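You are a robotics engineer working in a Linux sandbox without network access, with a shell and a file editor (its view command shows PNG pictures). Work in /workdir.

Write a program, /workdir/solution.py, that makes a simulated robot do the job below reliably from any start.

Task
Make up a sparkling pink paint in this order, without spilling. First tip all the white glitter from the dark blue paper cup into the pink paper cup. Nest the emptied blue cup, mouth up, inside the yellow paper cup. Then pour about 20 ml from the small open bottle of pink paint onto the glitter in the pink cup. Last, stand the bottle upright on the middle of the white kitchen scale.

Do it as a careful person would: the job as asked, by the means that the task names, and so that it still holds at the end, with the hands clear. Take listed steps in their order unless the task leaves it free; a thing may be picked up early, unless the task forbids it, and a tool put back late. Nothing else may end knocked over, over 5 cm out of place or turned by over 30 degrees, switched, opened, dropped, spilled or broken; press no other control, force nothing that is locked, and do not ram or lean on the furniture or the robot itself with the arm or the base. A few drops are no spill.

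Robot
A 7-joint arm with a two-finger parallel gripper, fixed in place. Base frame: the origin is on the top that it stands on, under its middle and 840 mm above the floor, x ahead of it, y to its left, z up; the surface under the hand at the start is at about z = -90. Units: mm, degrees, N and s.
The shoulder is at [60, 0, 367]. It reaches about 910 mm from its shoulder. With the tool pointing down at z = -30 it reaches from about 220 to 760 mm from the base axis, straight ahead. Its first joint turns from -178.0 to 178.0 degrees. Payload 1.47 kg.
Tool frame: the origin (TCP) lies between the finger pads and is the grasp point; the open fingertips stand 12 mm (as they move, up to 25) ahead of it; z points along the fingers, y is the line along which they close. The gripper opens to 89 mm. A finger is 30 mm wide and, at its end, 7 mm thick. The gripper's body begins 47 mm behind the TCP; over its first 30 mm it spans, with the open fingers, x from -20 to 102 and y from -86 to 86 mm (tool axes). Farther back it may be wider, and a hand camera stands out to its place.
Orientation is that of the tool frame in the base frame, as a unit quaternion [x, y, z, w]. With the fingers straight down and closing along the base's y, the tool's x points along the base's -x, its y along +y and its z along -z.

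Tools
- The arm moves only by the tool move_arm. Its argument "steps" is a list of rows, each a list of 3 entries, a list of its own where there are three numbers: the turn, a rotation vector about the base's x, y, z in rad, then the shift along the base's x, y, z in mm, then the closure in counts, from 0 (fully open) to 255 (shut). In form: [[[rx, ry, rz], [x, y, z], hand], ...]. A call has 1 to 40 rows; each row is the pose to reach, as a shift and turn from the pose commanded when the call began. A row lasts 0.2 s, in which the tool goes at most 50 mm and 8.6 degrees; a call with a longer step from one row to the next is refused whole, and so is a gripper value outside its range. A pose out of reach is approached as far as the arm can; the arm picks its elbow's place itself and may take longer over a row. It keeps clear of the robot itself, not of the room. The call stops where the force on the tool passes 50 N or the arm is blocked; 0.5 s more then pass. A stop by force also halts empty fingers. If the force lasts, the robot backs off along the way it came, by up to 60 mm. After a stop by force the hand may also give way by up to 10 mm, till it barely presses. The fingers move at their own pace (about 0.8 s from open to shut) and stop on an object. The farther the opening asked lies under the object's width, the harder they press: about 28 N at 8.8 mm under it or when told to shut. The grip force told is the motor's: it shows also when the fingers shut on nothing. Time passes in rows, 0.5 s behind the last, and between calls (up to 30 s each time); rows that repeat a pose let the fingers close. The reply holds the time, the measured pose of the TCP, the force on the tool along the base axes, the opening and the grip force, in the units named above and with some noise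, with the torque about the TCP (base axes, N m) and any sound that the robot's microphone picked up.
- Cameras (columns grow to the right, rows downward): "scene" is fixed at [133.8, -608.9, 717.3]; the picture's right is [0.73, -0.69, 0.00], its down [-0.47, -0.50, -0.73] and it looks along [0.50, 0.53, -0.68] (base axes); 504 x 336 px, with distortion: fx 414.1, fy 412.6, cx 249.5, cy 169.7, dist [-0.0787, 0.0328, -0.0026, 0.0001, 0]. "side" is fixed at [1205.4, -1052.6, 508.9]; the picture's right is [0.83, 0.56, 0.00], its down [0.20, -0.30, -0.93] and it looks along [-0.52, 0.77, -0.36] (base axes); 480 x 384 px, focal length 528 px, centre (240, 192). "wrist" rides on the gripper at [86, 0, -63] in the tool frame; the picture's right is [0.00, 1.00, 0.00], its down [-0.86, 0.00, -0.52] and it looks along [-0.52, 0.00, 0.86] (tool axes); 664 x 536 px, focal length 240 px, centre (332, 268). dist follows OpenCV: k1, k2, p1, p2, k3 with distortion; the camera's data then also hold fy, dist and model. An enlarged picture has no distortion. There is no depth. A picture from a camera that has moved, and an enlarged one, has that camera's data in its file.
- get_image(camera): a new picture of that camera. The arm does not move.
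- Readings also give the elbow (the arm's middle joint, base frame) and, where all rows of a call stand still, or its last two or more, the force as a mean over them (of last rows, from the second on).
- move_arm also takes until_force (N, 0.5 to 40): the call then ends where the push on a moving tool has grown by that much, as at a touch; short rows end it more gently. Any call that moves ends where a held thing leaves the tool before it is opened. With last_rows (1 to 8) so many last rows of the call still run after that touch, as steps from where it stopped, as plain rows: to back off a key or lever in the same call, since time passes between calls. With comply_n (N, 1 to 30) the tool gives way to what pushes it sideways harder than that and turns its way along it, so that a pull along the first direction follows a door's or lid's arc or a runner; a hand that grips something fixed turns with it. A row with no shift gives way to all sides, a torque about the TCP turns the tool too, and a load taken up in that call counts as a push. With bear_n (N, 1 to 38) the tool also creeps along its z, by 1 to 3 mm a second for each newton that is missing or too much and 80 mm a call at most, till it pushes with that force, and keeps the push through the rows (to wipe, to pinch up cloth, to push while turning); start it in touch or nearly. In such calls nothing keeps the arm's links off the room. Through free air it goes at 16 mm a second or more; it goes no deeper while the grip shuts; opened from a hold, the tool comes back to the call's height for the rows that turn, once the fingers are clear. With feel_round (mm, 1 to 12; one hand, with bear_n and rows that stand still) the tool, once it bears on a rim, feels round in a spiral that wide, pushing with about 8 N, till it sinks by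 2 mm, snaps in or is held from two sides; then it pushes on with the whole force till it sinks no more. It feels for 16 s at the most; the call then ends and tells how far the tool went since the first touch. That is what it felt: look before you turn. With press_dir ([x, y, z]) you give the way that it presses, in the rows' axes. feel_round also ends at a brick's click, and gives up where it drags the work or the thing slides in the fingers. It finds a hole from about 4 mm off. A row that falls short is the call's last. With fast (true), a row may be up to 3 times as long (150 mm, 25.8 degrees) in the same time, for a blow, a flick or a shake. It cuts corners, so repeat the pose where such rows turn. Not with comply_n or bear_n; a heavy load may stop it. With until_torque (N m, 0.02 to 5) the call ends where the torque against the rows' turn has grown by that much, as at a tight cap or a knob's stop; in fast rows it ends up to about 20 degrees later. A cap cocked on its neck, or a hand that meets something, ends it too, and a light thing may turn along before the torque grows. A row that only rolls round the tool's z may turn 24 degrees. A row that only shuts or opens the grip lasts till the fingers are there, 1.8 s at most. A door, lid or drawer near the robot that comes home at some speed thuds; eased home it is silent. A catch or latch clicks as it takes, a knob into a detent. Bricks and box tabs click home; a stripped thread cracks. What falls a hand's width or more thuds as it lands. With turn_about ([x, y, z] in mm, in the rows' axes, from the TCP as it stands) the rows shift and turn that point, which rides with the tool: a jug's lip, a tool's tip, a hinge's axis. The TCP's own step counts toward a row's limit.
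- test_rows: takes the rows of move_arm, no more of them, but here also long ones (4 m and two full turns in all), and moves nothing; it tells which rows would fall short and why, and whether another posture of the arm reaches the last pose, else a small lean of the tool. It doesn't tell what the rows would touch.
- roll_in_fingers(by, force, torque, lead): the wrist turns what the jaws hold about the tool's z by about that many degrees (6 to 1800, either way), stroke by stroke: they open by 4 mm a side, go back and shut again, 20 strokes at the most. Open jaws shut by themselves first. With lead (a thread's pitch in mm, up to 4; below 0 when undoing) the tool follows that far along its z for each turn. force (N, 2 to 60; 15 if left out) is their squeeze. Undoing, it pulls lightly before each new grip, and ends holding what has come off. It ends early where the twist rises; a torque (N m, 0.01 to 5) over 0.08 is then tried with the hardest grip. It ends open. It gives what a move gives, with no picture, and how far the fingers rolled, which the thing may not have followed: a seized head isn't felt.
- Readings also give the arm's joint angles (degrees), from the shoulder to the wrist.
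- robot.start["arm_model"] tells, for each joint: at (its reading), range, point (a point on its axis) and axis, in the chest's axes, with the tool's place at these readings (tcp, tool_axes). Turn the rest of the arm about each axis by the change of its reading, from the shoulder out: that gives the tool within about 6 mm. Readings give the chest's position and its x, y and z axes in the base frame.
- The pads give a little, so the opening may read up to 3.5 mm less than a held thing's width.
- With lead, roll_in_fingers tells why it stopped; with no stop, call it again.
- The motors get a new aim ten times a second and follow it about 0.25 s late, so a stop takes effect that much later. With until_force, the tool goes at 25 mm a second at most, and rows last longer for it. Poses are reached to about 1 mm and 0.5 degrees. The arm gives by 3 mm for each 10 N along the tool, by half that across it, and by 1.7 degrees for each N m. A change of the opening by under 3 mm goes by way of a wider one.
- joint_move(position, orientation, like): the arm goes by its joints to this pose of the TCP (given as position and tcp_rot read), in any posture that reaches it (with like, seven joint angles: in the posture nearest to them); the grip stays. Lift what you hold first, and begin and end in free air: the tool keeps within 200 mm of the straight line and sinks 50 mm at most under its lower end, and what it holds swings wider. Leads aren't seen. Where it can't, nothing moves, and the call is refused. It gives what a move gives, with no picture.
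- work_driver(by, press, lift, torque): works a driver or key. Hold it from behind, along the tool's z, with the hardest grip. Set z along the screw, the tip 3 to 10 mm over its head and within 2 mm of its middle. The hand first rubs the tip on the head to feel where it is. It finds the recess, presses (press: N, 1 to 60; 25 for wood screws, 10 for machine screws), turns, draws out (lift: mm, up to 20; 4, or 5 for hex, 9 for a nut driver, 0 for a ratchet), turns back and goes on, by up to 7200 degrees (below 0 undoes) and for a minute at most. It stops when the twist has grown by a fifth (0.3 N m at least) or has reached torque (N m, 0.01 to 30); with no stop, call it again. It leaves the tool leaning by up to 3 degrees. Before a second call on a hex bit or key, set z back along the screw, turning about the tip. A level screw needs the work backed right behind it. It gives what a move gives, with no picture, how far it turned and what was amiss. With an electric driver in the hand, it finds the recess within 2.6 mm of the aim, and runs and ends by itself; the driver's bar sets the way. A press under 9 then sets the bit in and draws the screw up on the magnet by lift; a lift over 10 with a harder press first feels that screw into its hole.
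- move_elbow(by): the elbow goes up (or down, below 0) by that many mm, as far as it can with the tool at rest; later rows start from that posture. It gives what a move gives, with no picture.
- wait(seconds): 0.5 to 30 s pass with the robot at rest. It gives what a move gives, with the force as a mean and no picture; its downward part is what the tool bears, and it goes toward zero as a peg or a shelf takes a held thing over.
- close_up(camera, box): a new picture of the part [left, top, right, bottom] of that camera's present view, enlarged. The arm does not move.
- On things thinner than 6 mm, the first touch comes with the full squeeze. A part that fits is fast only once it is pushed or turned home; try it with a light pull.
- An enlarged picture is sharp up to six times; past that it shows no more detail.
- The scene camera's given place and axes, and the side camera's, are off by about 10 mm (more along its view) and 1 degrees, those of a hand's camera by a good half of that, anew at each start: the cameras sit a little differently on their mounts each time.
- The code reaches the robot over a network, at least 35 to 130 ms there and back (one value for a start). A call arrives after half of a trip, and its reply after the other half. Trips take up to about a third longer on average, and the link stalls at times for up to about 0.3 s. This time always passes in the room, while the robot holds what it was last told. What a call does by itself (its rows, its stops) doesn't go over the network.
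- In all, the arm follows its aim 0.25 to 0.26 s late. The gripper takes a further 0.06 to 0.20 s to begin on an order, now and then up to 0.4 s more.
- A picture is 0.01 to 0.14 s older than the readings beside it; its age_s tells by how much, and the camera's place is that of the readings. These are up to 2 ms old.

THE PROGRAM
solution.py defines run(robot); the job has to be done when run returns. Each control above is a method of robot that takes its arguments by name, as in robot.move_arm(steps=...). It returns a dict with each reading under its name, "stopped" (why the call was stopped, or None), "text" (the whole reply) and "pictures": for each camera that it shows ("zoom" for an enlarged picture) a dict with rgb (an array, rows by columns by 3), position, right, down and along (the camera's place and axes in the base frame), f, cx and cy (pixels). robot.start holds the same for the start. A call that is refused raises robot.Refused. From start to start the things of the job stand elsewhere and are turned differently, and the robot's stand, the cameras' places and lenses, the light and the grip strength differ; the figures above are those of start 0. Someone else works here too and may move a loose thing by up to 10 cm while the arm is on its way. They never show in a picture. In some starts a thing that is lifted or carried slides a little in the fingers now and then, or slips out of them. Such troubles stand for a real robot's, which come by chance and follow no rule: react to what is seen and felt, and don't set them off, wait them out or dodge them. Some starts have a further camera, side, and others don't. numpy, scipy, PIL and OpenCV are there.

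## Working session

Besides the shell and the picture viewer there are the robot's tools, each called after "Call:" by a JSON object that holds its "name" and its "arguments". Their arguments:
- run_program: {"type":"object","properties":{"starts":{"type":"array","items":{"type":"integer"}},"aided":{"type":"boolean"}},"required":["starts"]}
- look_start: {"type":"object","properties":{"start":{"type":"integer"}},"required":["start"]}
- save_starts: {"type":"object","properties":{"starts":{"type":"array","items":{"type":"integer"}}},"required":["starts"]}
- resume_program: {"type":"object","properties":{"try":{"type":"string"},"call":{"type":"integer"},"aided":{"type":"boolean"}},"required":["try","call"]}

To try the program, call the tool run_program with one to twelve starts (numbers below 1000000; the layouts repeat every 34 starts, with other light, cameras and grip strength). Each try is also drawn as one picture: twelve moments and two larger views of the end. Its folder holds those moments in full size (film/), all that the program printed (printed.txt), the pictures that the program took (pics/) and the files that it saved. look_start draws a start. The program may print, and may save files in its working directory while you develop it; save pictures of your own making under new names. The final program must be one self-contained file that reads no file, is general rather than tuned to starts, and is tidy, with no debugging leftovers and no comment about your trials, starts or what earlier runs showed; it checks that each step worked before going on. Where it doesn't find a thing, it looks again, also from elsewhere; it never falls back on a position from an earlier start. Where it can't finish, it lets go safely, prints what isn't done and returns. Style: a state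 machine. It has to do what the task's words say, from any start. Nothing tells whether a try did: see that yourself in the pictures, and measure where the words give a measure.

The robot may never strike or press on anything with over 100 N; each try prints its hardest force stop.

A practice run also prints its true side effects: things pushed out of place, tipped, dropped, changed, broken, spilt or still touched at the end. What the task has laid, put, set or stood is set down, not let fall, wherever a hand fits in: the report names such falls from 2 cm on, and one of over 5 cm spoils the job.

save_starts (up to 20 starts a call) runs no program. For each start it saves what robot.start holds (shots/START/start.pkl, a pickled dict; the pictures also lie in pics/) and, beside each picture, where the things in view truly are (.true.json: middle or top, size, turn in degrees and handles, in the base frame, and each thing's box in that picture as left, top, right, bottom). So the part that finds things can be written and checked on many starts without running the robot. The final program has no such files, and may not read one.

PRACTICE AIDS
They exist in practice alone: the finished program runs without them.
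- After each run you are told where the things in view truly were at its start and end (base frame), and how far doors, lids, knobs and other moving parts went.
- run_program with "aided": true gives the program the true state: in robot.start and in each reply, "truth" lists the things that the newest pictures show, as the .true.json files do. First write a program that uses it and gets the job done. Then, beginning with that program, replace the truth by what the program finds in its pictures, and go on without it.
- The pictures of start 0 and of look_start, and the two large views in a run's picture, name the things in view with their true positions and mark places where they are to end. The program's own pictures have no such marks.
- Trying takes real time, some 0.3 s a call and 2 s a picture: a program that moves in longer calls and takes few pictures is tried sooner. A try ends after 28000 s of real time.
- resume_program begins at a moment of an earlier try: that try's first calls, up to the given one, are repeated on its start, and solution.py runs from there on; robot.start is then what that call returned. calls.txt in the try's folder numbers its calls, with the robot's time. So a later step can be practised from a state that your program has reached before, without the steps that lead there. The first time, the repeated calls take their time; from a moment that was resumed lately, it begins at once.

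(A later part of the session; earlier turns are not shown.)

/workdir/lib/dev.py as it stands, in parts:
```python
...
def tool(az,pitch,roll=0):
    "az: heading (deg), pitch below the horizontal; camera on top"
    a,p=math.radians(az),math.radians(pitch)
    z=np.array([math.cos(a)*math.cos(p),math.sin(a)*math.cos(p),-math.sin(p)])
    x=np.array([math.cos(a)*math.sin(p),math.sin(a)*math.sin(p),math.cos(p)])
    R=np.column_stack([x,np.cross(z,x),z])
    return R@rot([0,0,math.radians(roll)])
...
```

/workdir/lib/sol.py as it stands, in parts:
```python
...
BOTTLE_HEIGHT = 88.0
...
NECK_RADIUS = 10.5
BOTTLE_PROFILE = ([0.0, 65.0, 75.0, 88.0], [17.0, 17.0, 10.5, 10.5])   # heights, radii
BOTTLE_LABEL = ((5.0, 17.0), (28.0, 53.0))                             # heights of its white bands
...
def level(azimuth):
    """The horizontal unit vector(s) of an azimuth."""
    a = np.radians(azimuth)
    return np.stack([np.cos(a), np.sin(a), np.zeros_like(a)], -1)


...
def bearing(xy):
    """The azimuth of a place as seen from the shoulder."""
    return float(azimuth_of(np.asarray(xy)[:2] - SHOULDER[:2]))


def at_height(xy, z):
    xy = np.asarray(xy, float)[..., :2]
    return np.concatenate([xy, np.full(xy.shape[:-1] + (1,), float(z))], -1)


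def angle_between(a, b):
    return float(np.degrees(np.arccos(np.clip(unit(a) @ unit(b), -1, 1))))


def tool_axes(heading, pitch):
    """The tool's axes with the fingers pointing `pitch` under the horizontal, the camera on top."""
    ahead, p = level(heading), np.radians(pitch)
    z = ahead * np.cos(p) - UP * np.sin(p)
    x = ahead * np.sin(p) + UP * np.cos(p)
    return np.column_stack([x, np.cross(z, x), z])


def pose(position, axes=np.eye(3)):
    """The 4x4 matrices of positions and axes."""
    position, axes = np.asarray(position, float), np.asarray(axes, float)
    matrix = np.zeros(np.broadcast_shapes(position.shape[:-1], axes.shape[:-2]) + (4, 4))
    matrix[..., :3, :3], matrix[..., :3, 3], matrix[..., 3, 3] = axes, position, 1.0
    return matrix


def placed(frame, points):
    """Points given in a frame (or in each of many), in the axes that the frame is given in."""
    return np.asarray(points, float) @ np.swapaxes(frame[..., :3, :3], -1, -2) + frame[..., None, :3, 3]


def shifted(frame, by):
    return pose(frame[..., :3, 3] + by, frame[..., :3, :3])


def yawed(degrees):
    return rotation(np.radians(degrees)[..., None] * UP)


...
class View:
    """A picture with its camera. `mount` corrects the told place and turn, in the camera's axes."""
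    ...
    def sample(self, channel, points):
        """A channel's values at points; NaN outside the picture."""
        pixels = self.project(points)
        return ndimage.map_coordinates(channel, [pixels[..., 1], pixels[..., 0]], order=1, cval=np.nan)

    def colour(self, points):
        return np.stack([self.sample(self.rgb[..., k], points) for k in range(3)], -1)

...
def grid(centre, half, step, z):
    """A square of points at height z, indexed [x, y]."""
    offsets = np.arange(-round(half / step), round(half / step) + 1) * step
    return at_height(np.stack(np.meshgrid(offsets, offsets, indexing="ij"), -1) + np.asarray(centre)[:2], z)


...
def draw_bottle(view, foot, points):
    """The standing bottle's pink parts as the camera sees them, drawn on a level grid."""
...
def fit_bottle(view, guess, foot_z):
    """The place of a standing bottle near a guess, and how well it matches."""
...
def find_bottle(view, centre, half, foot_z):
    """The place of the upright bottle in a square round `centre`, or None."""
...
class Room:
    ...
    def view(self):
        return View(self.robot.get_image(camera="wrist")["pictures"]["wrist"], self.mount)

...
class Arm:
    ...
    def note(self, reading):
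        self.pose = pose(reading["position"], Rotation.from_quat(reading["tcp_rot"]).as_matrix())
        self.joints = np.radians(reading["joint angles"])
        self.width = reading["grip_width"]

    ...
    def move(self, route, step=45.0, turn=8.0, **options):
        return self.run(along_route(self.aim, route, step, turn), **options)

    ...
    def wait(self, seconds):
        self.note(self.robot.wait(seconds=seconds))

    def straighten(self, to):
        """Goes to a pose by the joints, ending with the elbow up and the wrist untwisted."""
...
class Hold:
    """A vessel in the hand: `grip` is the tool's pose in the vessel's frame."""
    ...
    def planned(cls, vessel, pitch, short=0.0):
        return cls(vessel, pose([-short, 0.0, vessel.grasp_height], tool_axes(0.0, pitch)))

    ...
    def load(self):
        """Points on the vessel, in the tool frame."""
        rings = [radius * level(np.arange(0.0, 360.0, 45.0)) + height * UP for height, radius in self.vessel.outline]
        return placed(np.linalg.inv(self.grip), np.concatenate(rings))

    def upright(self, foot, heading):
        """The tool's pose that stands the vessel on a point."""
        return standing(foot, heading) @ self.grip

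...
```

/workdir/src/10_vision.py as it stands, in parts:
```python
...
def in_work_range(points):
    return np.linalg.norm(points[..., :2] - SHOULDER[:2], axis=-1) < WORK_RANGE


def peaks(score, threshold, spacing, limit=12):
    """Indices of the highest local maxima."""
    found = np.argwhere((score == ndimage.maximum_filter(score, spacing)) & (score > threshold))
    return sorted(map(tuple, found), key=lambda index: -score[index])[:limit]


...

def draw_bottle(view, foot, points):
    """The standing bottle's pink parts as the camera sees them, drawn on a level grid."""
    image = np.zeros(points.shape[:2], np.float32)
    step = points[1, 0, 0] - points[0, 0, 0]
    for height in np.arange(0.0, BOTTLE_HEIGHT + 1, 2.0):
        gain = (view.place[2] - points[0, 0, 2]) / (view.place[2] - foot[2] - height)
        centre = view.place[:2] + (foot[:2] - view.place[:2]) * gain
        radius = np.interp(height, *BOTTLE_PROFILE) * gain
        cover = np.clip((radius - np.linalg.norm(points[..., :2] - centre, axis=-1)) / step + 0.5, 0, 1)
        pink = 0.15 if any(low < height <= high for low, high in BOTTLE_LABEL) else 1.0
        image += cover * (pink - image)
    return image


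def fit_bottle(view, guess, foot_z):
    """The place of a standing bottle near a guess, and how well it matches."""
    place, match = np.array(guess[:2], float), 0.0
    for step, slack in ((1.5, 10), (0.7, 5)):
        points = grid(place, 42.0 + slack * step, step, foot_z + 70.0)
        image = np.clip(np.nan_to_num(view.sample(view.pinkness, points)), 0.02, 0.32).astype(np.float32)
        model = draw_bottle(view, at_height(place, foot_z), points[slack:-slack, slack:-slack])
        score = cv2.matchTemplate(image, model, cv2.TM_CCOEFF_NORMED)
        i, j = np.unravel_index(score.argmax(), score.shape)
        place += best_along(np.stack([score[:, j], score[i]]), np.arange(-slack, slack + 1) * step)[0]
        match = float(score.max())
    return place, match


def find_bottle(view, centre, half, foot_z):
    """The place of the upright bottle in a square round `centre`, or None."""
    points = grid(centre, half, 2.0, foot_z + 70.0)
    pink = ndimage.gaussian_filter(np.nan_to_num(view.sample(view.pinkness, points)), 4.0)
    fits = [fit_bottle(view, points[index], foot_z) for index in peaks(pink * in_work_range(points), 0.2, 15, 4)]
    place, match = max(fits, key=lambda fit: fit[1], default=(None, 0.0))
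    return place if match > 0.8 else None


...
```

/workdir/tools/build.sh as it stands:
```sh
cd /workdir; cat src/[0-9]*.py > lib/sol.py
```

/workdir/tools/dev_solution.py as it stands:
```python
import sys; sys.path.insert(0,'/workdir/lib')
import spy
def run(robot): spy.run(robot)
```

View /workdir/view/s.png

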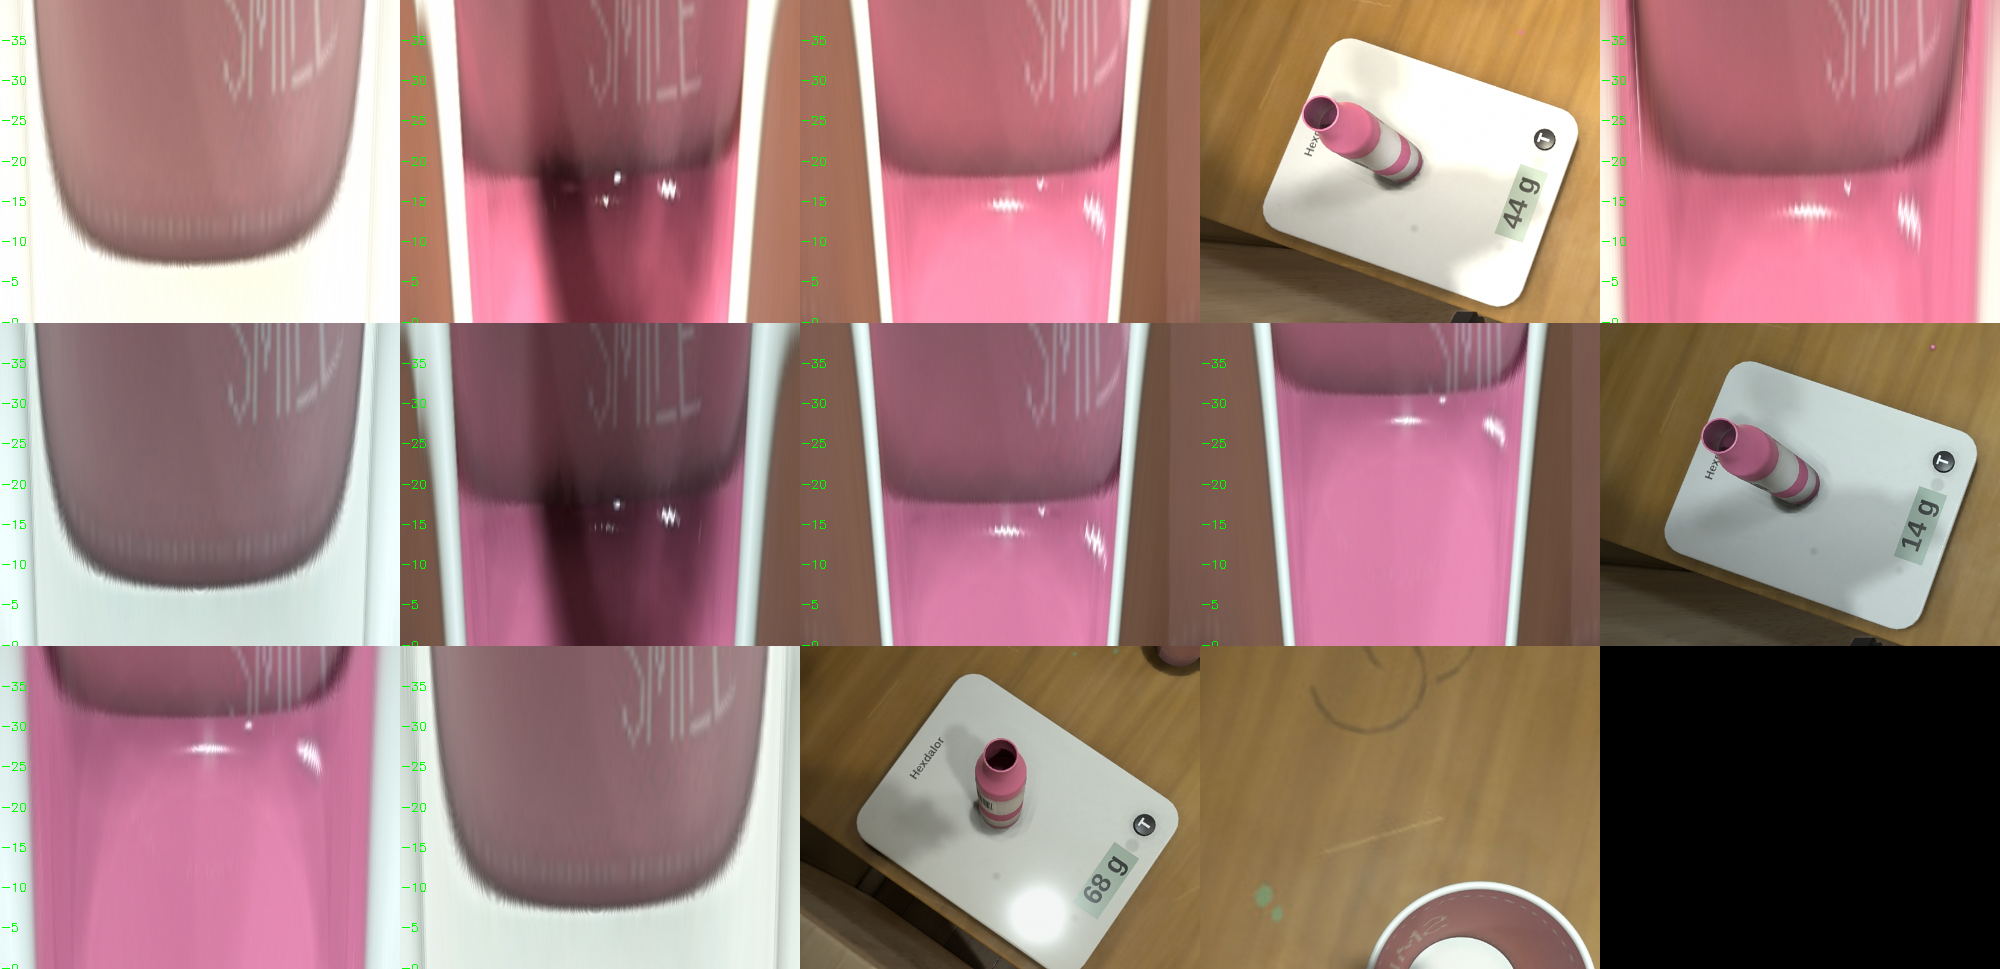

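```bash
cd /workdir && cat > tools/t_slide.py <<'EOF'
import sys,pickle; sys.path.insert(0,'/workdir/lib')
import numpy as np, sol as S
from scipy.spatial.transform import Rotation as R
np.set_printoptions(precision=1,suppress=True,linewidth=200)
for run in sys.argv[1:]:
    P=pickle.load(open(f'runs/{run}/pics.pkl','rb')); out=[]
    for p in P:
        if not p['grip'] or p['cam']!='wrist' or not p['truth']: continue
        name,grip=p['grip']; L=p['last']; tool=S.pose(L['position'],R.from_quat(L['tcp_rot']).as_matrix()); ves=tool@np.linalg.inv(grip)
        mid=S.placed(ves,[[0,0,35.5 if name=='blue' else 44]])[0]
        T=[t for t in p['truth'] if t['name']==('paper cup' if name=='blue' else 'paint bottle')]
        if not T: continue
        t=min(T,key=lambda t:np.linalg.norm(t['centre']-mid))
        out.append(f"{p['n']}{name[:2]}{(t['centre']-mid)@ves[:3,:3]}t{t['tilt']-S.angle_between(ves[:3,2],S.UP):.0f}")
    print(run,*out)
EOF
python3 tools/t_slide.py 011_start0 011_start5 011_start6 019_start6 019_start40 019_start74; grep -A1 nest_cup runs/011_start5/log.txt | cut -c1-140 | head -30
```

```text
011_start0 28bl[ 0.6 -0.   0.8]t1 30bl[ 1.3 -0.2  0.5]t1 33bl[0.9 0.4 0.3]t-1 36bl[1.  0.1 0.2]t-1 39bl[ 0.7 -0.   0.3]t1 41bl[1.1 0.1 0.5]t1 43bl[ 1.5 -0.1 -0.1]t1 68bo[ 0.5  0.3 -0.1]t0 70bo[ 0.8 -0.1 -0.3]t-0 73bo[-0.1 -0.2 -0.7]t-0 76bo[0.4 0.1 0.1]t-0 80bo[0.6 0.2 0.1]t-0 83bo[ 0.4  0.3 -0.8]t-0 85bo[ 0.1 -0.8 -0.5]t-0
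011_start5 28bl[ 0.5  1.4 -0.5]t-0 30bl[ 0.3  0.3 -0.5]t-0 33bl[-0.5  0.6 -0.1]t-1 36bl[ 1.4  0.3 -0.1]t-4 39bl[ 2.6 -0.3 -0.2]t7 41bl[ 2.1 -0.9 -0. ]t7 43bl[2.3 0.1 0.5]t7 68bo[-0.7  0.1 -0.5]t-0 70bo[-0.9  0.9 -1. ]t-0 73bo[-1.2  0.5 -0.6]t0 76bo[-0.6  0.3 -1.2]t-0 80bo[-1.2  1.1 -1.1]t-0 83bo[-0.4  0.5 -1.1]t-0 85bo[-1.1 -0.1 -1.2]t-0
011_start6 28bl[1.2 0.1 0.1]t-0 30bl[ 0.9 -0.8 -0.7]t-0 33bl[ 1.6 -0.3  0.3]t-0 36bl[ 1.2 -0.3 -0.4]t0 39bl[ 1.3 -0.1  0.2]t-0 41bl[ 1.2  0.1 -0.3]t-0 43bl[ 1.2 -0.3 -0.2]t-0 68bo[-0.3 -1.2 -0.3]t0 70bo[-1.  -1.4 -0.5]t-0 73bo[-0.6 -0.9 -0.8]t-0 76bo[-0.7 -1.8 -0.4]t0 80bo[-0.3 -0.9 -0.5]t-0 83bo[-0.8 -0.5 -1.1]t-0 85bo[-0.2 -0.4 -0.9]t-0
019_start6 31bo[-0.2 -0.1 -0. ]t-0 33bo[-0.  -0.4 -0.3]t-0 36bo[-1.1  0.3 -0.2]t-0 39bo[-0.3 -0.2  0.4]t0 43bo[-0.5  0.1 -0.7]t-0 46bo[-0.2 -0.7 -0.1]t-0 48bo[0.1 0.3 0.4]t-0
019_start40 31bo[ 0.9 -0.7 -1. ]t0 33bo[ 0.4 -0.7 -0.8]t-0 36bo[ 0.4  0.  -1.5]t-0 39bo[ 0.3  0.  -1.6]t-0 43bo[ 0.8 -0.7 -1.3]t1 46bo[ 0.9 -0.  -1.6]t1 54bo[ 1.  -0.7 -0.9]t1 57bo[ 0.5  0.1 -1.5]t-0 59bo[ 1.7 -0.3 -0.9]t1
019_start74 31bo[ 0.2  0.8 -0.4]t-0 33bo[-0.2  0.7 -0.6]t-0 35bo[-0.4  1.2 -1.1]t-0
 40 nest_cup/locate/look         move6 t=81.7 p=[598.5, -183.7, 82.2] F=[0.1, -0.1, 0.4] w=51.4 g=3.1 q=[-10, 52, -9, 131, -2, -56, 9]  
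        truth: cup[600, -186, 52, 7]
 41 nest_cup/locate/look         PIC wrist
      [update] bottle[ 768.8 -311.6  -89.5] yellow[ 717.  -226.2  -89.5]
--
 42 nest_cup/put                 move4 t=83.4 p=[717.0, -225.6, 91.7] F=[0.1, 0.5, 0.4] w=51.4 g=2.7 q=[-13, 58, -8, 105, -4, -37, 10]  
        truth: cup[719, -227, 62, 7]
 43 nest_cup/put                 PIC wrist
 44 nest_cup                     move2 t=84.4 p=[716.7, -224.7, 53.9] F=[-0.2, 0.3, 1.2] w=51.4 g=2.6 q=[-13, 64, -8, 101, -4, -39, 10]  
        truth: cup[719, -227, 24, 7]
 45 nest_cup                     move9 t=86.8 p=[717.2, -225.8, 9.5] F=[-0.4, -0.3, -0.2] w=51.4 g=3.2 q=[-14, 72, -8, 94, -3, -41, 10]  
        truth: cup[719, -228, -20, 7] cup[721, -229, -53, 4]
 46 nest_cup/let_go/set_fingers  move4 t=89.1 p=[716.8, -225.8, 9.9] F=[-0.6, -0.4, -1.4] w=88.8 g=0.0 q=[-14, 72, -8, 95, -3, -41, 10]  
        truth: cup[723, -229, -31, 0] cup[723, -229, -54, 0]
 47 nest_cup/let_go              move4 t=90.5 p=[660.9, -206.6, 51.5] F=[-0.6, -0.1, 0.0] w=88.8 g=0.0 q=[-11, 61, -10, 114, -3, -49, 11]  
 48 nest_cup/let_go/rise         move2 t=91.4 p=[661.6, -207.9, 90.2] F=[-0.7, 0.2, 1.0] w=88.8 g=0.1 q=[-11, 54, -10, 119, -4, -46, 11]  
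      [costs] best 0.0 of 61/99 
 49 nest_cup/locate/look         move3 t=92.8 p=[618.0, -193.3, 92.0] F=[-0.4, 0.7, 0.2] w=88.8 g=0.1 q=[-15, 39, -7, 126, -12, -21, 12]  
 50 nest_cup/locate/look         PIC wrist
      [update] blue[ 723.7 -229.6  -66. ] bottle[ 767.8 -311.4  -89.5] scale[ 469.1 -117.6  -89.5]
```

```bash
cd /workdir && cat > tools/t_bs.py <<'EOF'
import sys,pickle; sys.path.insert(0,'/workdir/lib')
import numpy as np, sol as S, cv2
from PIL import Image
np.set_printoptions(precision=1,suppress=True,linewidth=200)
ims=[]
for run in sys.argv[1:]:
    P=pickle.load(open(f'runs/{run}/pics.pkl','rb'))
    for p in P:
        if p['cam']!='wrist' or p['grip'] or 'bottle' not in p['things'] or p['things']['bottle'][2]<-80: continue
        v=S.View(p['pic'],p['mount']); foot=p['things']['bottle']
        place,match=S.fit_bottle(v,foot,foot[2]); print(run,p['n'],place-foot[:2],round(match,2),S.find_bottle(v,foot,140,foot[2]))
        pts=S.grid(place,50,0.7,foot[2]+70)
        im=np.nan_to_num(v.colour(pts)); pk=np.clip(np.nan_to_num(v.sample(v.pinkness,pts)),0,0.32)/0.32*255; m=S.draw_bottle(v,S.at_height(place,foot[2]),pts)*255
        ims.append(np.vstack([im,np.dstack([pk]*3),np.dstack([m]*3)]).astype(np.uint8))
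Image.fromarray(np.hstack(ims[:13])).save('view/s.png')
EOF
python3 tools/t_bs.py 011_start6 011_start5
```

```text
011_start6 92 [1.3 0.7] 0.93 [409.1  27.3]
011_start6 95 [3.6 0.1] 0.02 None
011_start6 98 [ 1.2 -2.3] 0.85 None
011_start6 100 [ 1.5 -2.2] 0.86 None
011_start6 102 [ 1.1 -2.2] 0.83 None
011_start6 104 [ 1.6 -1.7] 0.86 None
011_start6 106 [ 0.5 -0.5] 0.92 None
011_start6 108 [ 1.5 -1.7] 0.84 None
011_start6 110 [ 1.4 -2.6] 0.85 None
011_start6 112 [ 1.4 -2.7] 0.86 None
011_start6 114 [ 1.4 -2.7] 0.85 None
011_start5 92 [-1.2 -1.7] 0.83 None
011_start5 95 [-2.5 -2.2] 0.74 None
011_start5 98 [-1.  -2.5] 0.86 None
011_start5 100 [-1.2 -2.2] 0.83 None
011_start5 102 [-0.9 -2.3] 0.85 None
011_start5 104 [-1.8 -3.2] 0.82 None
011_start5 106 [-1.6 -2. ] 0.83 None
011_start5 108 [-1.5 -2.4] 0.83 None
011_start5 110 [-1.3 -2.1] 0.85 None
011_start5 112 [-1.  -2.3] 0.86 None
011_start5 114 [-1.  -2.3] 0.85 None
```

View /workdir/view/s.png

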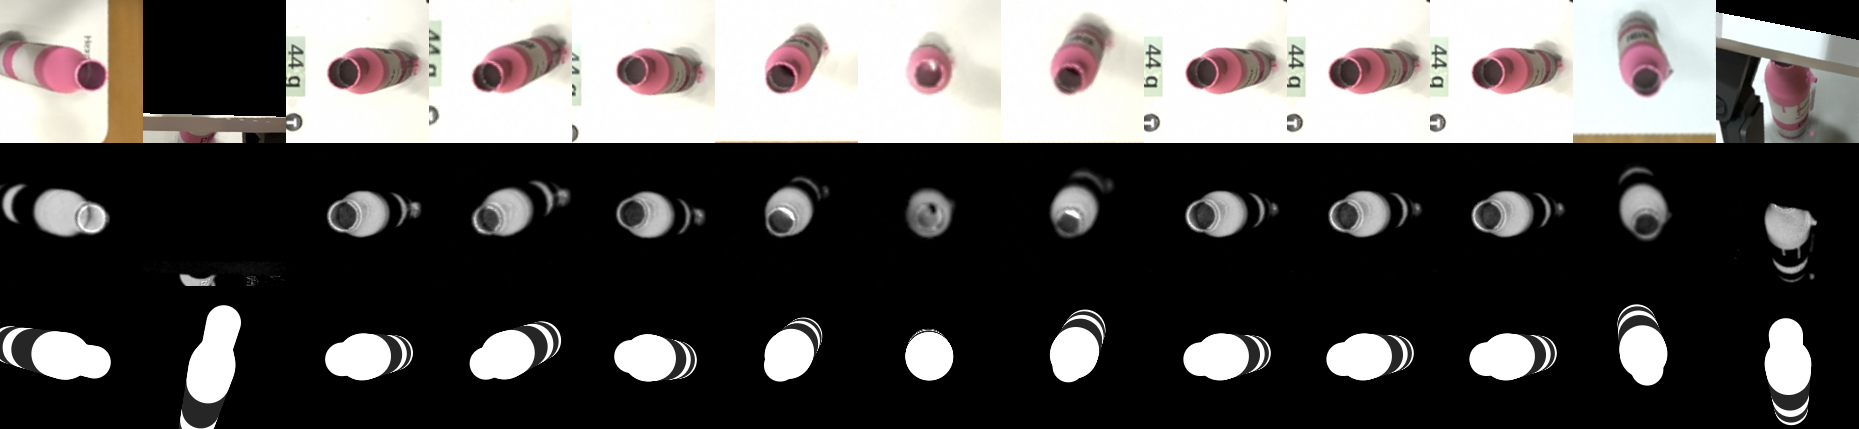

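```bash
cd /workdir && python3 - <<'EOF'
p='src/10_vision.py'; s=open(p).read()
old=s[s.index("def draw_bottle"):s.index("def fit_bottle")]
new='''def draw_bottle(view, foot, points):
    """The standing bottle's pink parts as the camera sees them, drawn on a level grid."""
    image = np.zeros(points.shape[:2], np.float32)
    step = points[1, 0, 0] - points[0, 0, 0]
    discs = [(height, np.interp(height, *BOTTLE_PROFILE), 1 - 0.85 * any(a < height <= b for a, b in BOTTLE_LABEL))
             for height in np.arange(0.0, BOTTLE_HEIGHT + 1, 2.0)]
    for height, radius, pink in discs + [(BOTTLE_HEIGHT, NECK_RADIUS - 1.5, 0.7)]:
        gain = (view.place[2] - points[0, 0, 2]) / (view.place[2] - foot[2] - height)
        centre = view.place[:2] + (foot[:2] - view.place[:2]) * gain
        cover = np.clip((radius * gain - np.linalg.norm(points[..., :2] - centre, axis=-1)) / step + 0.5, 0, 1)
        image += cover * (pink - image)
    return image


'''
s=s.replace(old,new).replace("peaks(pink * in_work_range(points), 0.2, 15, 4)","peaks(pink * in_work_range(points), 0.12, 15, 5)")
open(p,'w').write(s)
EOF
sh tools/build.sh; cp tools/dev_solution.py solution.py
cat > tools/t_bot.py <<'EOF'
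import sys,pickle,glob; sys.path.insert(0,'/workdir/lib')
import numpy as np, sol as S
from scipy import ndimage
np.set_printoptions(precision=2,suppress=True,linewidth=200)
true=[];false=[];errs=[];miss=[]
for run in sys.argv[1:]:
    P=pickle.load(open(f'{run}/pics.pkl','rb'))
    for p in P:
        if p['cam']!='wrist' or not p['truth']: continue
        T=[t for t in p['truth'] if t['name']=='paint bottle']
        if not T or (p['grip'] and p['grip'][0]=='bottle'): continue
        c=np.array(T[0]['centre']); mount=P[-1]['mount']; v=S.View(p['pic'],mount); z=P[-1]['tz']+c[2]+46
        pts=S.grid(v.place,450,2.0,z+70); pink=ndimage.gaussian_filter(np.nan_to_num(v.sample(v.pinkness,pts)),4.0)
        for i in S.peaks(pink*S.in_work_range(pts),0.12,15,5):
            place,m=S.fit_bottle(v,pts[i],z); d=np.linalg.norm(place-c[:2])
            if d<12: true.append(m); errs.append((d,m,run[5:],p['n'],p['ctx']))
            else: false.append((round(m,2),run[5:],p['n'],place.round()))
print('true',np.percentile(true,[0,5,10,25,50,100]),len(true)); print('false',sorted(false,key=lambda x:-x[0])[:6])
print('err',np.percentile([e[0] for e in errs if e[1]>0.8],[50,90,100])); print([ (round(e[0],1),round(e[1],2),*e[2:]) for e in errs if e[0]>3 and e[1]>0.8])
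EOF
python3 tools/t_bot.py runs/011_start{0,5,6} runs/019_*
```

```text
true [0.46 0.82 0.85 0.88 0.9  0.94] 90
false [(0.91, '011_start6', 11, array([ 608., -319.])), (0.89, '019_start6', 11, array([ 608., -320.])), (0.81, '011_start5', 3, array([ 866., -192.])), (0.8, '011_start5', 7, array([ 858., -183.])), (0.8, '011_start6', 5, array([856., -93.])), (0.8, '019_start40', 5, array([856., -92.]))]
err [ 2.17  6.68 11.65]
[(np.float64(4.5), 0.92, '011_start0', 13, 'survey/look'), (np.float64(3.1), 0.91, '011_start0', 30, 'tip_glitter/locate/look'), (np.float64(4.3), 0.92, '011_start0', 33, 'tip_glitter/stays'), (np.float64(4.5), 0.9, '011_start5', 5, 'survey'), (np.float64(6.6), 0.9, '011_start5', 18, 'take_cup/take/locate/look'), (np.float64(6.8), 0.9, '011_start5', 18, 'take_cup/take/locate/look'), (np.float64(6.1), 0.89, '011_start5', 28, 'take_cup/take'), (np.float64(8.0), 0.91, '011_start5', 30, 'tip_glitter/locate/look'), (np.float64(7.2), 0.91, '011_start5', 30, 'tip_glitter/locate/look'), (np.float64(5.8), 0.91, '011_start5', 39, 'tip_glitter'), (np.float64(4.1), 0.89, '011_start5', 41, 'nest_cup/locate/look'), (np.float64(4.0), 0.91, '011_start6', 7, 'survey'), (np.float64(8.6), 0.94, '011_start6', 11, 'survey/look'), (np.float64(3.4), 0.91, '011_start6', 18, 'take_cup/take/locate/look'), (np.float64(9.7), 0.92, '011_start6', 30, 'tip_glitter/locate/look'), (np.float64(7.8), 0.92, '011_start6', 30, 'tip_glitter/locate/look'), (np.float64(11.7), 0.9, '019_start40', 11, 'survey/look'), (np.float64(6.0), 0.94, '019_start40', 11, 'survey/look'), (np.float64(3.9), 0.91, '019_start6', 7, 'survey'), (np.float64(7.9), 0.94, '019_start6', 11, 'survey/look'), (np.float64(10.1), 0.9, '019_start74', 11, 'survey/look'), (np.float64(5.5), 0.93, '019_start74', 11, 'survey/look')]
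```

Call:
{"name": "run_program", "arguments": {"starts": [1,2,3,4,7,9], "aided": true}}

```text
start 1: the program ran to its end; ended at 161 s after 98 calls; force stops 0; side effects: blue cup broken; picture: runs/020_start1/film.png
truly, at the start (base frame, mm): paper cup middle [222.0, -492.0, -54.0], turned 34.0 degrees; paper cup middle [441.0, -531.0, -54.0], turned 73.0 degrees; paper cup middle [581.0, -358.0, -54.0], turned -58.0 degrees; paint bottle middle [61.0, -417.0, -46.0], turned -71.0 degrees; kitchen scale pan top [301.0, -276.0, -72.0], turned -45.0 degrees; sponge middle [134.0, -120.0, 16.0]
truly, at the end (base frame, mm): paper cup middle [583.0, -359.0, -27.0], turned 113.0 degrees; paper cup middle [404.0, -565.0, -54.0], turned 74.0 degrees; paper cup middle [582.0, -359.0, -54.0], turned -58.0 degrees; paint bottle middle [299.0, -276.0, -28.0], turned 120.0 degrees; kitchen scale pan top [301.0, -276.0, -72.0], turned -45.0 degrees; kitchen scale middle [289.0, -288.0, -81.0], turned -45.0 degrees; sponge middle [134.0, -120.0, 16.0]; kitchen scale tare button middle [267.0, -388.0, -71.0], slid to -0.0 (shut 0.0, open 2.0); cotton rag middle [5.0, 57.0, 3.0], its own corners [[-175.0, 61.0, 3.0], [-13.0, -113.0, 4.0], [167.0, 49.0, 3.0], [6.0, 223.0, 5.0]], 100% lying open
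truly, parts that move: kitchen scale tare button slides from 0 (shut) to 2 (open) mm: -0 at the start, -0 to -0 on the way, -0 at the end; lamp button slides from 0 (shut) to 3 (open) mm: -0 at the start, -0 to -0 on the way, -0 at the end

start 2: the program ran to its end; ended at 158 s after 98 calls; force stops 0; side effects: none; picture: runs/020_start2/film.png
truly, at the start (base frame, mm): paper cup middle [688.0, -265.0, -54.0], turned -70.0 degrees; paper cup middle [786.0, -124.0, -54.0], turned -3.0 degrees; paper cup middle [622.0, -56.0, -54.0], turned -117.0 degrees; paint bottle middle [551.0, -333.0, -46.0], turned 130.0 degrees; kitchen scale pan top [458.0, -124.0, -72.0], turned 0.0 degrees; sponge middle [230.0, -40.0, 16.0]; lamp plug middle [680.0, 288.0, 70.0], turned 0.0 degrees
truly, at the end (base frame, mm): paper cup middle [622.0, -56.0, -30.0], turned -50.0 degrees; paper cup middle [786.0, -124.0, -54.0], turned -3.0 degrees; paper cup middle [622.0, -56.0, -54.0], turned -117.0 degrees; paint bottle middle [458.0, -125.0, -28.0], turned -108.0 degrees; kitchen scale pan top [458.0, -124.0, -72.0], turned 0.0 degrees; sponge middle [230.0, -40.0, 16.0]; kitchen scale middle [458.0, -142.0, -81.0], turned 0.0 degrees; kitchen scale tare button middle [513.0, -228.0, -71.0], slid to -0.0 (shut 0.0, open 2.0); cotton rag middle [14.0, -6.0, 3.0], its own corners [[-117.0, -131.0, 3.0], [121.0, -139.0, 4.0], [133.0, 102.0, 3.0], [-103.0, 112.0, 5.0]], 100% lying open; lamp plug middle [680.0, 288.0, 70.0], turned 0.0 degrees
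truly, parts that move: kitchen scale tare button slides from 0 (shut) to 2 (open) mm: -0 at the start, -0 to -0 on the way, -0 at the end; lamp button slides from 0 (shut) to 3 (open) mm: -0 at the start, -0 to -0 on the way, -0 at the end

start 3: the program ran to its end; ended at 152 s after 97 calls; force stops 0; side effects: none; picture: runs/020_start3/film.png
truly, at the start (base frame, mm): paper cup middle [515.0, 448.0, -54.0], turned 142.0 degrees; paper cup middle [596.0, 364.0, -54.0], turned -62.0 degrees; paper cup middle [364.0, 476.0, -54.0], turned -155.0 degrees; paint bottle middle [685.0, 290.0, -46.0], turned -126.0 degrees; kitchen scale pan top [402.0, 307.0, -72.0], turned 45.0 degrees; sponge middle [156.0, 99.0, 16.0]; kitchen scale middle [414.0, 294.0, -81.0], turned 45.0 degrees; kitchen scale tare button middle [514.0, 272.0, -71.0], slid to -0.0 (shut 0.0, open 2.0)
truly, at the end (base frame, mm): paper cup middle [365.0, 477.0, -27.0], turned 166.0 degrees; paper cup middle [596.0, 364.0, -54.0], turned -62.0 degrees; paper cup middle [365.0, 477.0, -54.0], turned -155.0 degrees; paint bottle middle [401.0, 307.0, -28.0], turned 162.0 degrees; kitchen scale pan top [402.0, 307.0, -72.0], turned 45.0 degrees; kitchen scale middle [414.0, 294.0, -81.0], turned 45.0 degrees; sponge middle [156.0, 99.0, 16.0]; kitchen scale tare button middle [514.0, 272.0, -71.0], slid to -0.0 (shut 0.0, open 2.0); lamp plug middle [242.0, 649.0, 70.0], turned 45.0 degrees; lamp cord middle [345.0, 663.0, -65.0]; cotton rag middle [-21.0, -30.0, 3.0], its own corners [[-25.0, -211.0, 3.0], [149.0, -48.0, 4.0], [-13.0, 131.0, 3.0], [-188.0, -29.0, 5.0]], 100% lying open
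truly, parts that move: kitchen scale tare button slides from 0 (shut) to 2 (open) mm: -0 at the start, -0 to -0 on the way, -0 at the end; lamp button slides from 0 (shut) to 3 (open) mm: -0 at the start, -0 to -0 on the way, -0 at the end

start 4: the program ran to its end; ended at 150 s after 98 calls; force stops 0; side effects: none; picture: runs/020_start4/film.png
truly, at the start (base frame, mm): paper cup middle [566.0, -281.0, -54.0], turned -24.0 degrees; paper cup middle [584.0, -37.0, -54.0], turned -65.0 degrees; paper cup middle [616.0, 73.0, -54.0], turned -131.0 degrees; paint bottle middle [403.0, -394.0, -46.0], turned -12.0 degrees; kitchen scale pan top [408.0, -191.0, -72.0], turned 0.0 degrees; kitchen scale middle [408.0, -209.0, -81.0], turned 0.0 degrees; lamp plug middle [630.0, 238.0, 70.0], turned 0.0 degrees; kitchen scale tare button middle [463.0, -295.0, -71.0], slid to -0.0 (shut 0.0, open 2.0); sponge middle [180.0, -90.0, 16.0]; lamp cord middle [713.0, 175.0, -65.0]
truly, at the end (base frame, mm): paper cup middle [617.0, 73.0, -30.0], turned 28.0 degrees; paper cup middle [584.0, -37.0, -54.0], turned -65.0 degrees; paper cup middle [617.0, 73.0, -54.0], turned -130.0 degrees; paint bottle middle [406.0, -190.0, -28.0], turned 127.0 degrees; kitchen scale pan top [408.0, -191.0, -72.0], turned 0.0 degrees; sponge middle [180.0, -90.0, 16.0]; kitchen scale middle [408.0, -209.0, -81.0], turned 0.0 degrees; kitchen scale tare button middle [463.0, -295.0, -71.0], slid to -0.0 (shut 0.0, open 2.0); cotton rag middle [-36.0, -56.0, 3.0], its own corners [[-167.0, -181.0, 3.0], [71.0, -189.0, 4.0], [83.0, 52.0, 3.0], [-153.0, 62.0, 5.0]], 100% lying open
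truly, parts that move: kitchen scale tare button slides from 0 (shut) to 2 (open) mm: -0 at the start, -0 to -0 on the way, -0 at the end; tool drawer slides from 0 (shut) to 310 (open) mm: 0 at the start, 0 to 0 on the way, 0 at the end; lamp button slides from 0 (shut) to 3 (open) mm: -0 at the start, -0 to -0 on the way, -0 at the end; top supply chest drawer slides from 0 (shut) to 343 (open) mm: 0 at the start, 0 to 0 on the way, 0 at the end

start 7: the program ran to its end; ended at 154 s after 97 calls; force stops 0; side effects: none; picture: runs/020_start7/film.png
truly, at the start (base frame, mm): paper cup middle [662.0, -464.0, -54.0], turned 158.0 degrees; paper cup middle [691.0, -260.0, -54.0], turned -151.0 degrees; paper cup middle [673.0, 31.0, -54.0], turned -171.0 degrees; paint bottle middle [328.0, -463.0, -46.0], turned -14.0 degrees; kitchen scale pan top [408.0, -213.0, -72.0], turned 0.0 degrees; lamp plug middle [630.0, 238.0, 70.0], turned 0.0 degrees
truly, at the end (base frame, mm): paper cup middle [674.0, 31.0, -30.0], turned -170.0 degrees; paper cup middle [691.0, -260.0, -54.0], turned -151.0 degrees; paper cup middle [674.0, 31.0, -54.0], turned -170.0 degrees; paint bottle middle [408.0, -202.0, -28.0], turned 18.0 degrees; kitchen scale pan top [408.0, -213.0, -72.0], turned 0.0 degrees; kitchen scale middle [408.0, -231.0, -81.0], turned 0.0 degrees; sponge middle [180.0, -90.0, 16.0]; kitchen scale tare button middle [463.0, -317.0, -71.0], slid to -0.0 (shut 0.0, open 2.0); cotton rag middle [-36.0, -56.0, 3.0], its own corners [[-167.0, -181.0, 3.0], [71.0, -189.0, 4.0], [83.0, 52.0, 3.0], [-153.0, 62.0, 5.0]], 100% lying open
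truly, parts that move: kitchen scale tare button slides from 0 (shut) to 2 (open) mm: -0 at the start, -0 to -0 on the way, -0 at the end; lamp button slides from 0 (shut) to 3 (open) mm: -0 at the start, -0 to -0 on the way, -0 at the end

start 9: the program ran to its end; ended at 154 s after 98 calls; force stops 0; side effects: none; picture: runs/020_start9/film.png
truly, at the start (base frame, mm): paper cup middle [812.0, -338.0, -54.0], turned -123.0 degrees; paper cup middle [632.0, -32.0, -54.0], turned -22.0 degrees; paper cup middle [482.0, 180.0, -54.0], turned -64.0 degrees; paint bottle middle [464.0, -380.0, -46.0], turned 117.0 degrees; kitchen scale pan top [458.0, -54.0, -72.0], turned 0.0 degrees; kitchen scale tare button middle [513.0, -158.0, -71.0], slid to -0.0 (shut 0.0, open 2.0); kitchen scale middle [458.0, -72.0, -81.0], turned 0.0 degrees; lamp plug middle [680.0, 238.0, 70.0], turned 0.0 degrees; sponge middle [230.0, -90.0, 16.0]
truly, at the end (base frame, mm): paper cup middle [482.0, 181.0, -27.0], turned -35.0 degrees; paper cup middle [632.0, -32.0, -54.0], turned -22.0 degrees; paper cup middle [482.0, 181.0, -54.0], turned -64.0 degrees; paint bottle middle [458.0, -56.0, -28.0], turned -118.0 degrees; kitchen scale pan top [458.0, -54.0, -72.0], turned 0.0 degrees; sponge middle [230.0, -90.0, 16.0]; kitchen scale middle [458.0, -72.0, -81.0], turned 0.0 degrees; kitchen scale tare button middle [513.0, -158.0, -71.0], slid to -0.0 (shut 0.0, open 2.0); cotton rag middle [14.0, -56.0, 3.0], its own corners [[-117.0, -181.0, 3.0], [121.0, -189.0, 4.0], [133.0, 52.0, 3.0], [-103.0, 62.0, 5.0]], 100% lying open; lamp plug middle [680.0, 238.0, 70.0], turned 0.0 degrees
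truly, parts that move: kitchen scale tare button slides from 0 (shut) to 2 (open) mm: -0 at the start, -0 to -0 on the way, -0 at the end; lamp button slides from 0 (shut) to 3 (open) mm: -0 at the start, -0 to -0 on the way, -0 at the end; top supply chest drawer slides from 0 (shut) to 343 (open) mm: 0 at the start, 0 to 0 on the way, 0 at the end
```

```bash
cd /workdir && python3 tools/t_slide.py 020_start{1,2,3,4,7,9} | sed 's/\[ */[/g; s/  */ /g'; grep -h -E 'heard|left the tool|EXC|Trouble|END' runs/020*/log.txt | cut -c1-200; grep -v '^      \[' runs/020_start1/log.txt | sed -n '/take_cup.*set_fingers.*w=4/,/take_bottle/p' | cut -c1-125 | head -50
```

```text
020_start1 28bl[2. -0.4 0.6]t1 30bl[2.7 -1.2 1. ]t-0 33bl[2.7 -1.4 0.3]t-0 36bl[2.4 -1.3 1.4]t0 39bl[2.6 -1.2 0.7]t1 41bl[1.9 -0.6 0.4]t1 43bl[3.1 -1.1 0.6]t1 68bo[-0.5 -0.4 0.3]t-0 70bo[-0.2 -0.2 0.6]t-0 73bo[-0.5 -0.3 0.3]t-0 76bo[-0. -0. 0.3]t0 80bo[-0.2 -0.4 0.5]t-0 83bo[0.1 -0.5 0.8]t-0 85bo[-0.9 -0.1 -0.1]t-0
020_start2 28bl[-0.6 -0.1 1.6]t-0 30bl[-0.5 -0.6 2.6]t-0 33bl[-0.4 -0.7 1.5]t0 36bl[-0.7 -0. 1.7]t-0 39bl[-0.3 0.4 1.7]t-0 41bl[-0.9 -0.4 1.6]t-0 43bl[-0.2 0.1 0.9]t1 68bo[-0.7 0.1 2. ]t-0 70bo[-0.2 0.8 1. ]t-0 73bo[0.3 -0.1 1.4]t-0 76bo[-0.5 -0.7 0.8]t0 80bo[-0.1 0.5 1.1]t-0 83bo[-0.5 -0.1 0.7]t-0 85bo[0. 0.5 0.6]t-0
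020_start3 28bl[1.7 -0.5 0.2]t-0 30bl[1. -0.5 0.1]t-0 33bl[2.2 0.1 0.3]t0 36bl[1.9 -0.1 -0.6]t0 38bl[2. 1.1 -0.9]t-0 40bl[1.6 0.1 -0.6]t-0 42bl[1.7 0.3 -0.6]t-0 67bo[0.3 0.5 -0.6]t-0 69bo[-0.5 0.5 -0.2]t-0 72bo[0.6 0. -0.5]t0 75bo[0.3 0. -0.6]t0 79bo[0.2 1.3 -0.5]t-0 82bo[-0.1 1.1 -0.9]t-0 84bo[0.5 0. -1.2]t-0
020_start4 28bl[1.6 0. -0.1]t-0 30bl[1.8 0.1 0.5]t-0 33bl[1.8 0.5 0.2]t0 36bl[2.1 0.5 -0. ]t-0 39bl[2.3 -0.3 0.2]t-0 41bl[2.2 0.6 0.7]t-0 43bl[1.7 0.2 0.2]t-0 68bo[0.5 -0.2 0.2]t-0 70bo[0.8 -0.4 0.1]t-0 73bo[0.4 -0.6 -0.3]t0 76bo[0.2 -0.5 0.2]t0 80bo[0.6 -0.5 0.3]t-0 83bo[0.7 -0.2 -0.3]t-0 85bo[0.9 0. 0.1]t-0
020_start7 28bl[0.9 -1.4 0.5]t-0 30bl[0.8 -1.4 -0.3]t-0 33bl[2. -1.3 0.4]t0 36bl[1.4 -1.5 -0.2]t-1 38bl[1.5 -0.9 -0.3]t2 40bl[1.5 -1.1 -0.6]t2 42bl[1.7 -1.7 0.2]t2 67bo[0. -0.4 -0.2]t-0 69bo[0.1 0.2 0.2]t-0 72bo[0.4 0.2 0. ]t-1 75bo[-0.1 -0. 0.3]t-0 79bo[-0.7 -0.7 -0.9]t-0 82bo[-1. 0.2 -1.1]t-0 84bo[-2.6 0.3 -0.6]t4
020_start9 28bl[1.9 -0.9 -0.7]t-0 30bl[0.9 -1.3 -0.2]t-0 33bl[1.7 -1. -0.8]t-0 36bl[1.3 -1.4 -0.6]t-0 39bl[1.8 -0.9 -0.5]t-0 41bl[1.4 -0.7 -0.5]t-0 43bl[1.3 -1.4 -0.3]t-0 68bo[-0.6 0.9 -0.8]t-0 70bo[-0.4 -0.2 -0.8]t-0 73bo[-1. 0.4 -1.2]t-0 76bo[-1.5 0.3 -1.1]t0 80bo[-0.4 1.5 -1.3]t-0 83bo[-0.8 -0.2 -0.8]t-0 85bo[-0.6 0.4 -0.8]t-0
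 24 take_cup/take/set_fingers    move1 t=43.9 p=[222.4, -491.9, -24.9] F=[0.8, 1.9, 3.7] w=45.7 g=17.8 q=[-37, 70, -9, 107, 77, -40, -1]  {'heard': 'crack'}
END real 421 s
END real 418 s
END real 405 s
END real 411 s
END real 408 s
END real 406 s
 24 take_cup/take/set_fingers    move1 t=43.9 p=[222.4, -491.9, -24.9] F=[0.8, 1.9, 3.7] w=45.7 g=17.8 q=[-37, 70, -9, 107, 7
        truth: cup[222, -493, -54, 0]
 25 take_cup/take/wait           wait t=46.5 p=[221.5, -492.2, -26.0] F=[0.0, 0.7, -0.2] w=48.1 g=0.8 q=[-38, 70, -9, 107, 78
        truth: cup[221, -494, -54, 0]
 26 take_cup/take                move3 t=47.7 p=[221.5, -491.9, -11.0] F=[0.1, 0.1, 0.2] w=48.2 g=2.6 q=[-37, 68, -9, 109, 78
        truth: cup[221, -494, -39, 0]
 27 take_cup/take                move6 t=49.5 p=[222.0, -490.0, 93.3] F=[-0.3, -0.7, 0.3] w=48.2 g=2.5 q=[-37, 50, -9, 118, 8
        truth: cup[221, -492, 65, 1]
 28 take_cup/take                PIC wrist
 29 tip_glitter/locate/look      move8 t=52.0 p=[339.8, -458.9, 78.9] F=[0.2, -0.4, -0.1] w=48.2 g=2.8 q=[-56, 46, -3, 138, 0
        truth: cup[341, -461, 51, 0]
 30 tip_glitter/locate/look      PIC wrist
 31 tip_glitter                  move3 t=54.0 p=[368.7, -542.7, 73.8] F=[0.8, 0.4, 0.2] w=48.2 g=2.4 q=[-68, 52, 0, 118, -23,
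        truth: cup[370, -544, 46, 0]
 32 tip_glitter                  move25 t=59.6 p=[384.6, -588.0, 60.3] F=[0.0, -0.7, -0.4] w=48.2 g=2.6 q=[-92, 62, 40, 88, -
        truth: cup[372, -608, 44, 60]
 33 tip_glitter/stays            PIC wrist
 34 tip_glitter                  move24 t=65.1 p=[403.5, -555.4, 38.6] F=[-0.1, 0.3, 0.0] w=48.2 g=2.9 q=[-63, 67, 19, 102, -
        truth: cup[399, -578, 55, 130]
 35 tip_glitter/wait             wait t=67.7 p=[403.5, -555.0, 39.0] F=[-0.2, 0.0, -0.2] w=48.2 g=2.3 q=[-63, 66, 19, 102, -1
        truth: cup[399, -577, 55, 130]
 36 tip_glitter                  PIC wrist
 37 tip_glitter                  move40 t=76.4 p=[367.0, -543.7, 74.1] F=[-1.3, 0.6, 0.7] w=48.2 g=3.0 q=[-72, 51, 2, 117, -3
        truth: cup[368, -545, 46, 2]
 38 tip_glitter                  move1 t=77.2 p=[368.4, -541.3, 73.2] F=[0.8, 0.0, -0.2] w=48.2 g=2.1 q=[-68, 52, 0, 118, -23
        truth: cup[370, -543, 45, 1]
 39 tip_glitter                  PIC wrist
 40 nest_cup/locate/look         move7 t=79.7 p=[479.3, -286.6, 81.5] F=[-0.3, -0.3, 1.3] w=48.2 g=2.4 q=[-37, 44, 3, 143, 2,
        truth: cup[481, -288, 53, 1]
 41 nest_cup/locate/look         PIC wrist
 42 nest_cup/put                 move4 t=81.5 p=[582.5, -357.5, 91.3] F=[-0.8, 0.1, 0.5] w=48.2 g=2.7 q=[-36, 49, 2, 120, 3, 
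        truth: cup[585, -359, 63, 1]
 43 nest_cup/put                 PIC wrist
 44 nest_cup                     move2 t=82.6 p=[579.9, -357.6, 51.9] F=[0.2, -0.2, -0.4] w=48.2 g=2.6 q=[-36, 56, 2, 116, 2,
        truth: cup[582, -359, 24, 1]
 45 nest_cup                     move9 t=85.2 p=[581.4, -357.7, 8.0] F=[-0.3, 0.0, 1.0] w=48.2 g=2.5 q=[-36, 64, 2, 110, 2, -
        truth: cup[583, -359, -20, 1] cup[583, -359, -54, 0]
 46 nest_cup/let_go/set_fingers  move1 t=86.5 p=[581.4, -357.7, 8.0] F=[-0.1, 0.1, -0.2] w=89.0 g=0.0 q=[-36, 64, 2, 110, 2, 
        truth: cup[583, -359, -27, 1] cup[582, -359, -54, 0]
 47 nest_cup/let_go              move4 t=87.9 p=[537.5, -327.7, 55.1] F=[-0.5, -0.1, -0.4] w=89.0 g=0.0 q=[-36, 52, 2, 127, 2
 48 nest_cup/let_go/rise         move2 t=89.1 p=[538.5, -328.3, 89.7] F=[0.3, -0.7, 1.2] w=89.0 g=0.0 q=[-36, 46, 2, 131, 2, 
 49 nest_cup/locate/look         move2 t=90.3 p=[494.7, -298.0, 89.5] F=[0.9, 0.3, -0.1] w=89.0 g=0.0 q=[-36, 34, 2, 139, 2, 
 50 nest_cup/locate/look         PIC wrist
 51 take_bottle/look             move6 t=92.6 p=[361.0, -490.8, 33.3] F=[0.3, -0.4, 1.3] w=89.0 g=0.1 q=[-57, 48, -2, 125, -3
```

```bash
cd /workdir && cat > solution.py <<'EOF'
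import sys; sys.path.insert(0,'/workdir/lib')
import numpy as np, sol as S
def run(robot):
    arm=S.Arm(robot); f=open('log.txt','w')
    T=robot.start['truth']; cups=[t['centre'] for t in T if t['name']=='paper cup']
    az=S.bearing(cups[0])
    arm.move([S.pose(S.at_height(S.SHOULDER+480*S.level(az),300),S.yawed(az-S.bearing(arm.aim[:3,3]))@arm.aim[:3,:3])])
    arm.straighten(S.pose(S.at_height(S.SHOULDER+560*S.level(az),200),S.tool_axes(az,45)))
    def fmt(r): return ('.' if 53.3<r['grip_width']<55.8 and r['grasp_force']<4 else f"({r['grip_width']}/{r['grasp_force']})")+(' HEARD '+r['heard'] if 'heard' in r else '')+(' STOP' if r['stopped'] else '')
    def cup(r,ci): return [t for t in r['truth'] if t['name']=='paper cup'][ci]
    for ci in (0,1,2):
        r=robot.wait(seconds=0.5)
        for k in range(3):
            c=cup(r,ci)['centre']; az=S.bearing(c); hold=S.Hold.planned(S.CUP,(32,40,48)[ci],0)
            tool=hold.upright(S.at_height(c,-90),az)
            arm.move([S.shifted(tool@S.pose([0,0,-70]),80*S.UP),tool@S.pose([0,0,-70]),tool],step=30)
            r=robot.wait(seconds=0.5)
            if cup(r,ci)['centre']==c: break
            print('moved',c,cup(r,ci)['centre'],file=f)
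        for rep in range(10):
            count=101
            tool=hold.upright(S.at_height(cup(r,ci)['centre'],-90),az); arm.move([tool]); t0=robot.wait(seconds=0.5)['t']
            r=robot.move_arm(steps=[[[0,0,0],[0,0,0],count]]); out=['%.1f '%(r['t']-t0),fmt(r)]
            for k in range(11): r=robot.wait(seconds=0.5); out.append(fmt(r))
            out.append(f" {r['grip_width']}/{r['grasp_force']} | ")
            r=robot.move_arm(steps=[[[0,0,0],[0,0,z],count] for z in (5,10)]); out.append(fmt(r))
            for k in range(3):
                if r['stopped']: break
                r=robot.move_arm(steps=[[[0,0,0],[10*np.sin(a),8*np.sin(2*a),20*np.sin(a/2)],count] for a in np.linspace(0,2*np.pi,11)[1:]]); out.append(fmt(r))
            print(ci,''.join(out),r['grip_width'],cup(r,ci)['centre'][2],file=f,flush=True)
            r=robot.move_arm(steps=[[[0,0,0],[0,0,-9],count],[[0,0,0],[0,0,-9],0]]); arm.note(r); arm.aim=arm.pose
        arm.move([tool@S.pose([0,0,-70]),S.shifted(tool@S.pose([0,0,-70]),80*S.UP)])
EOF
```

```text
(no output)
```

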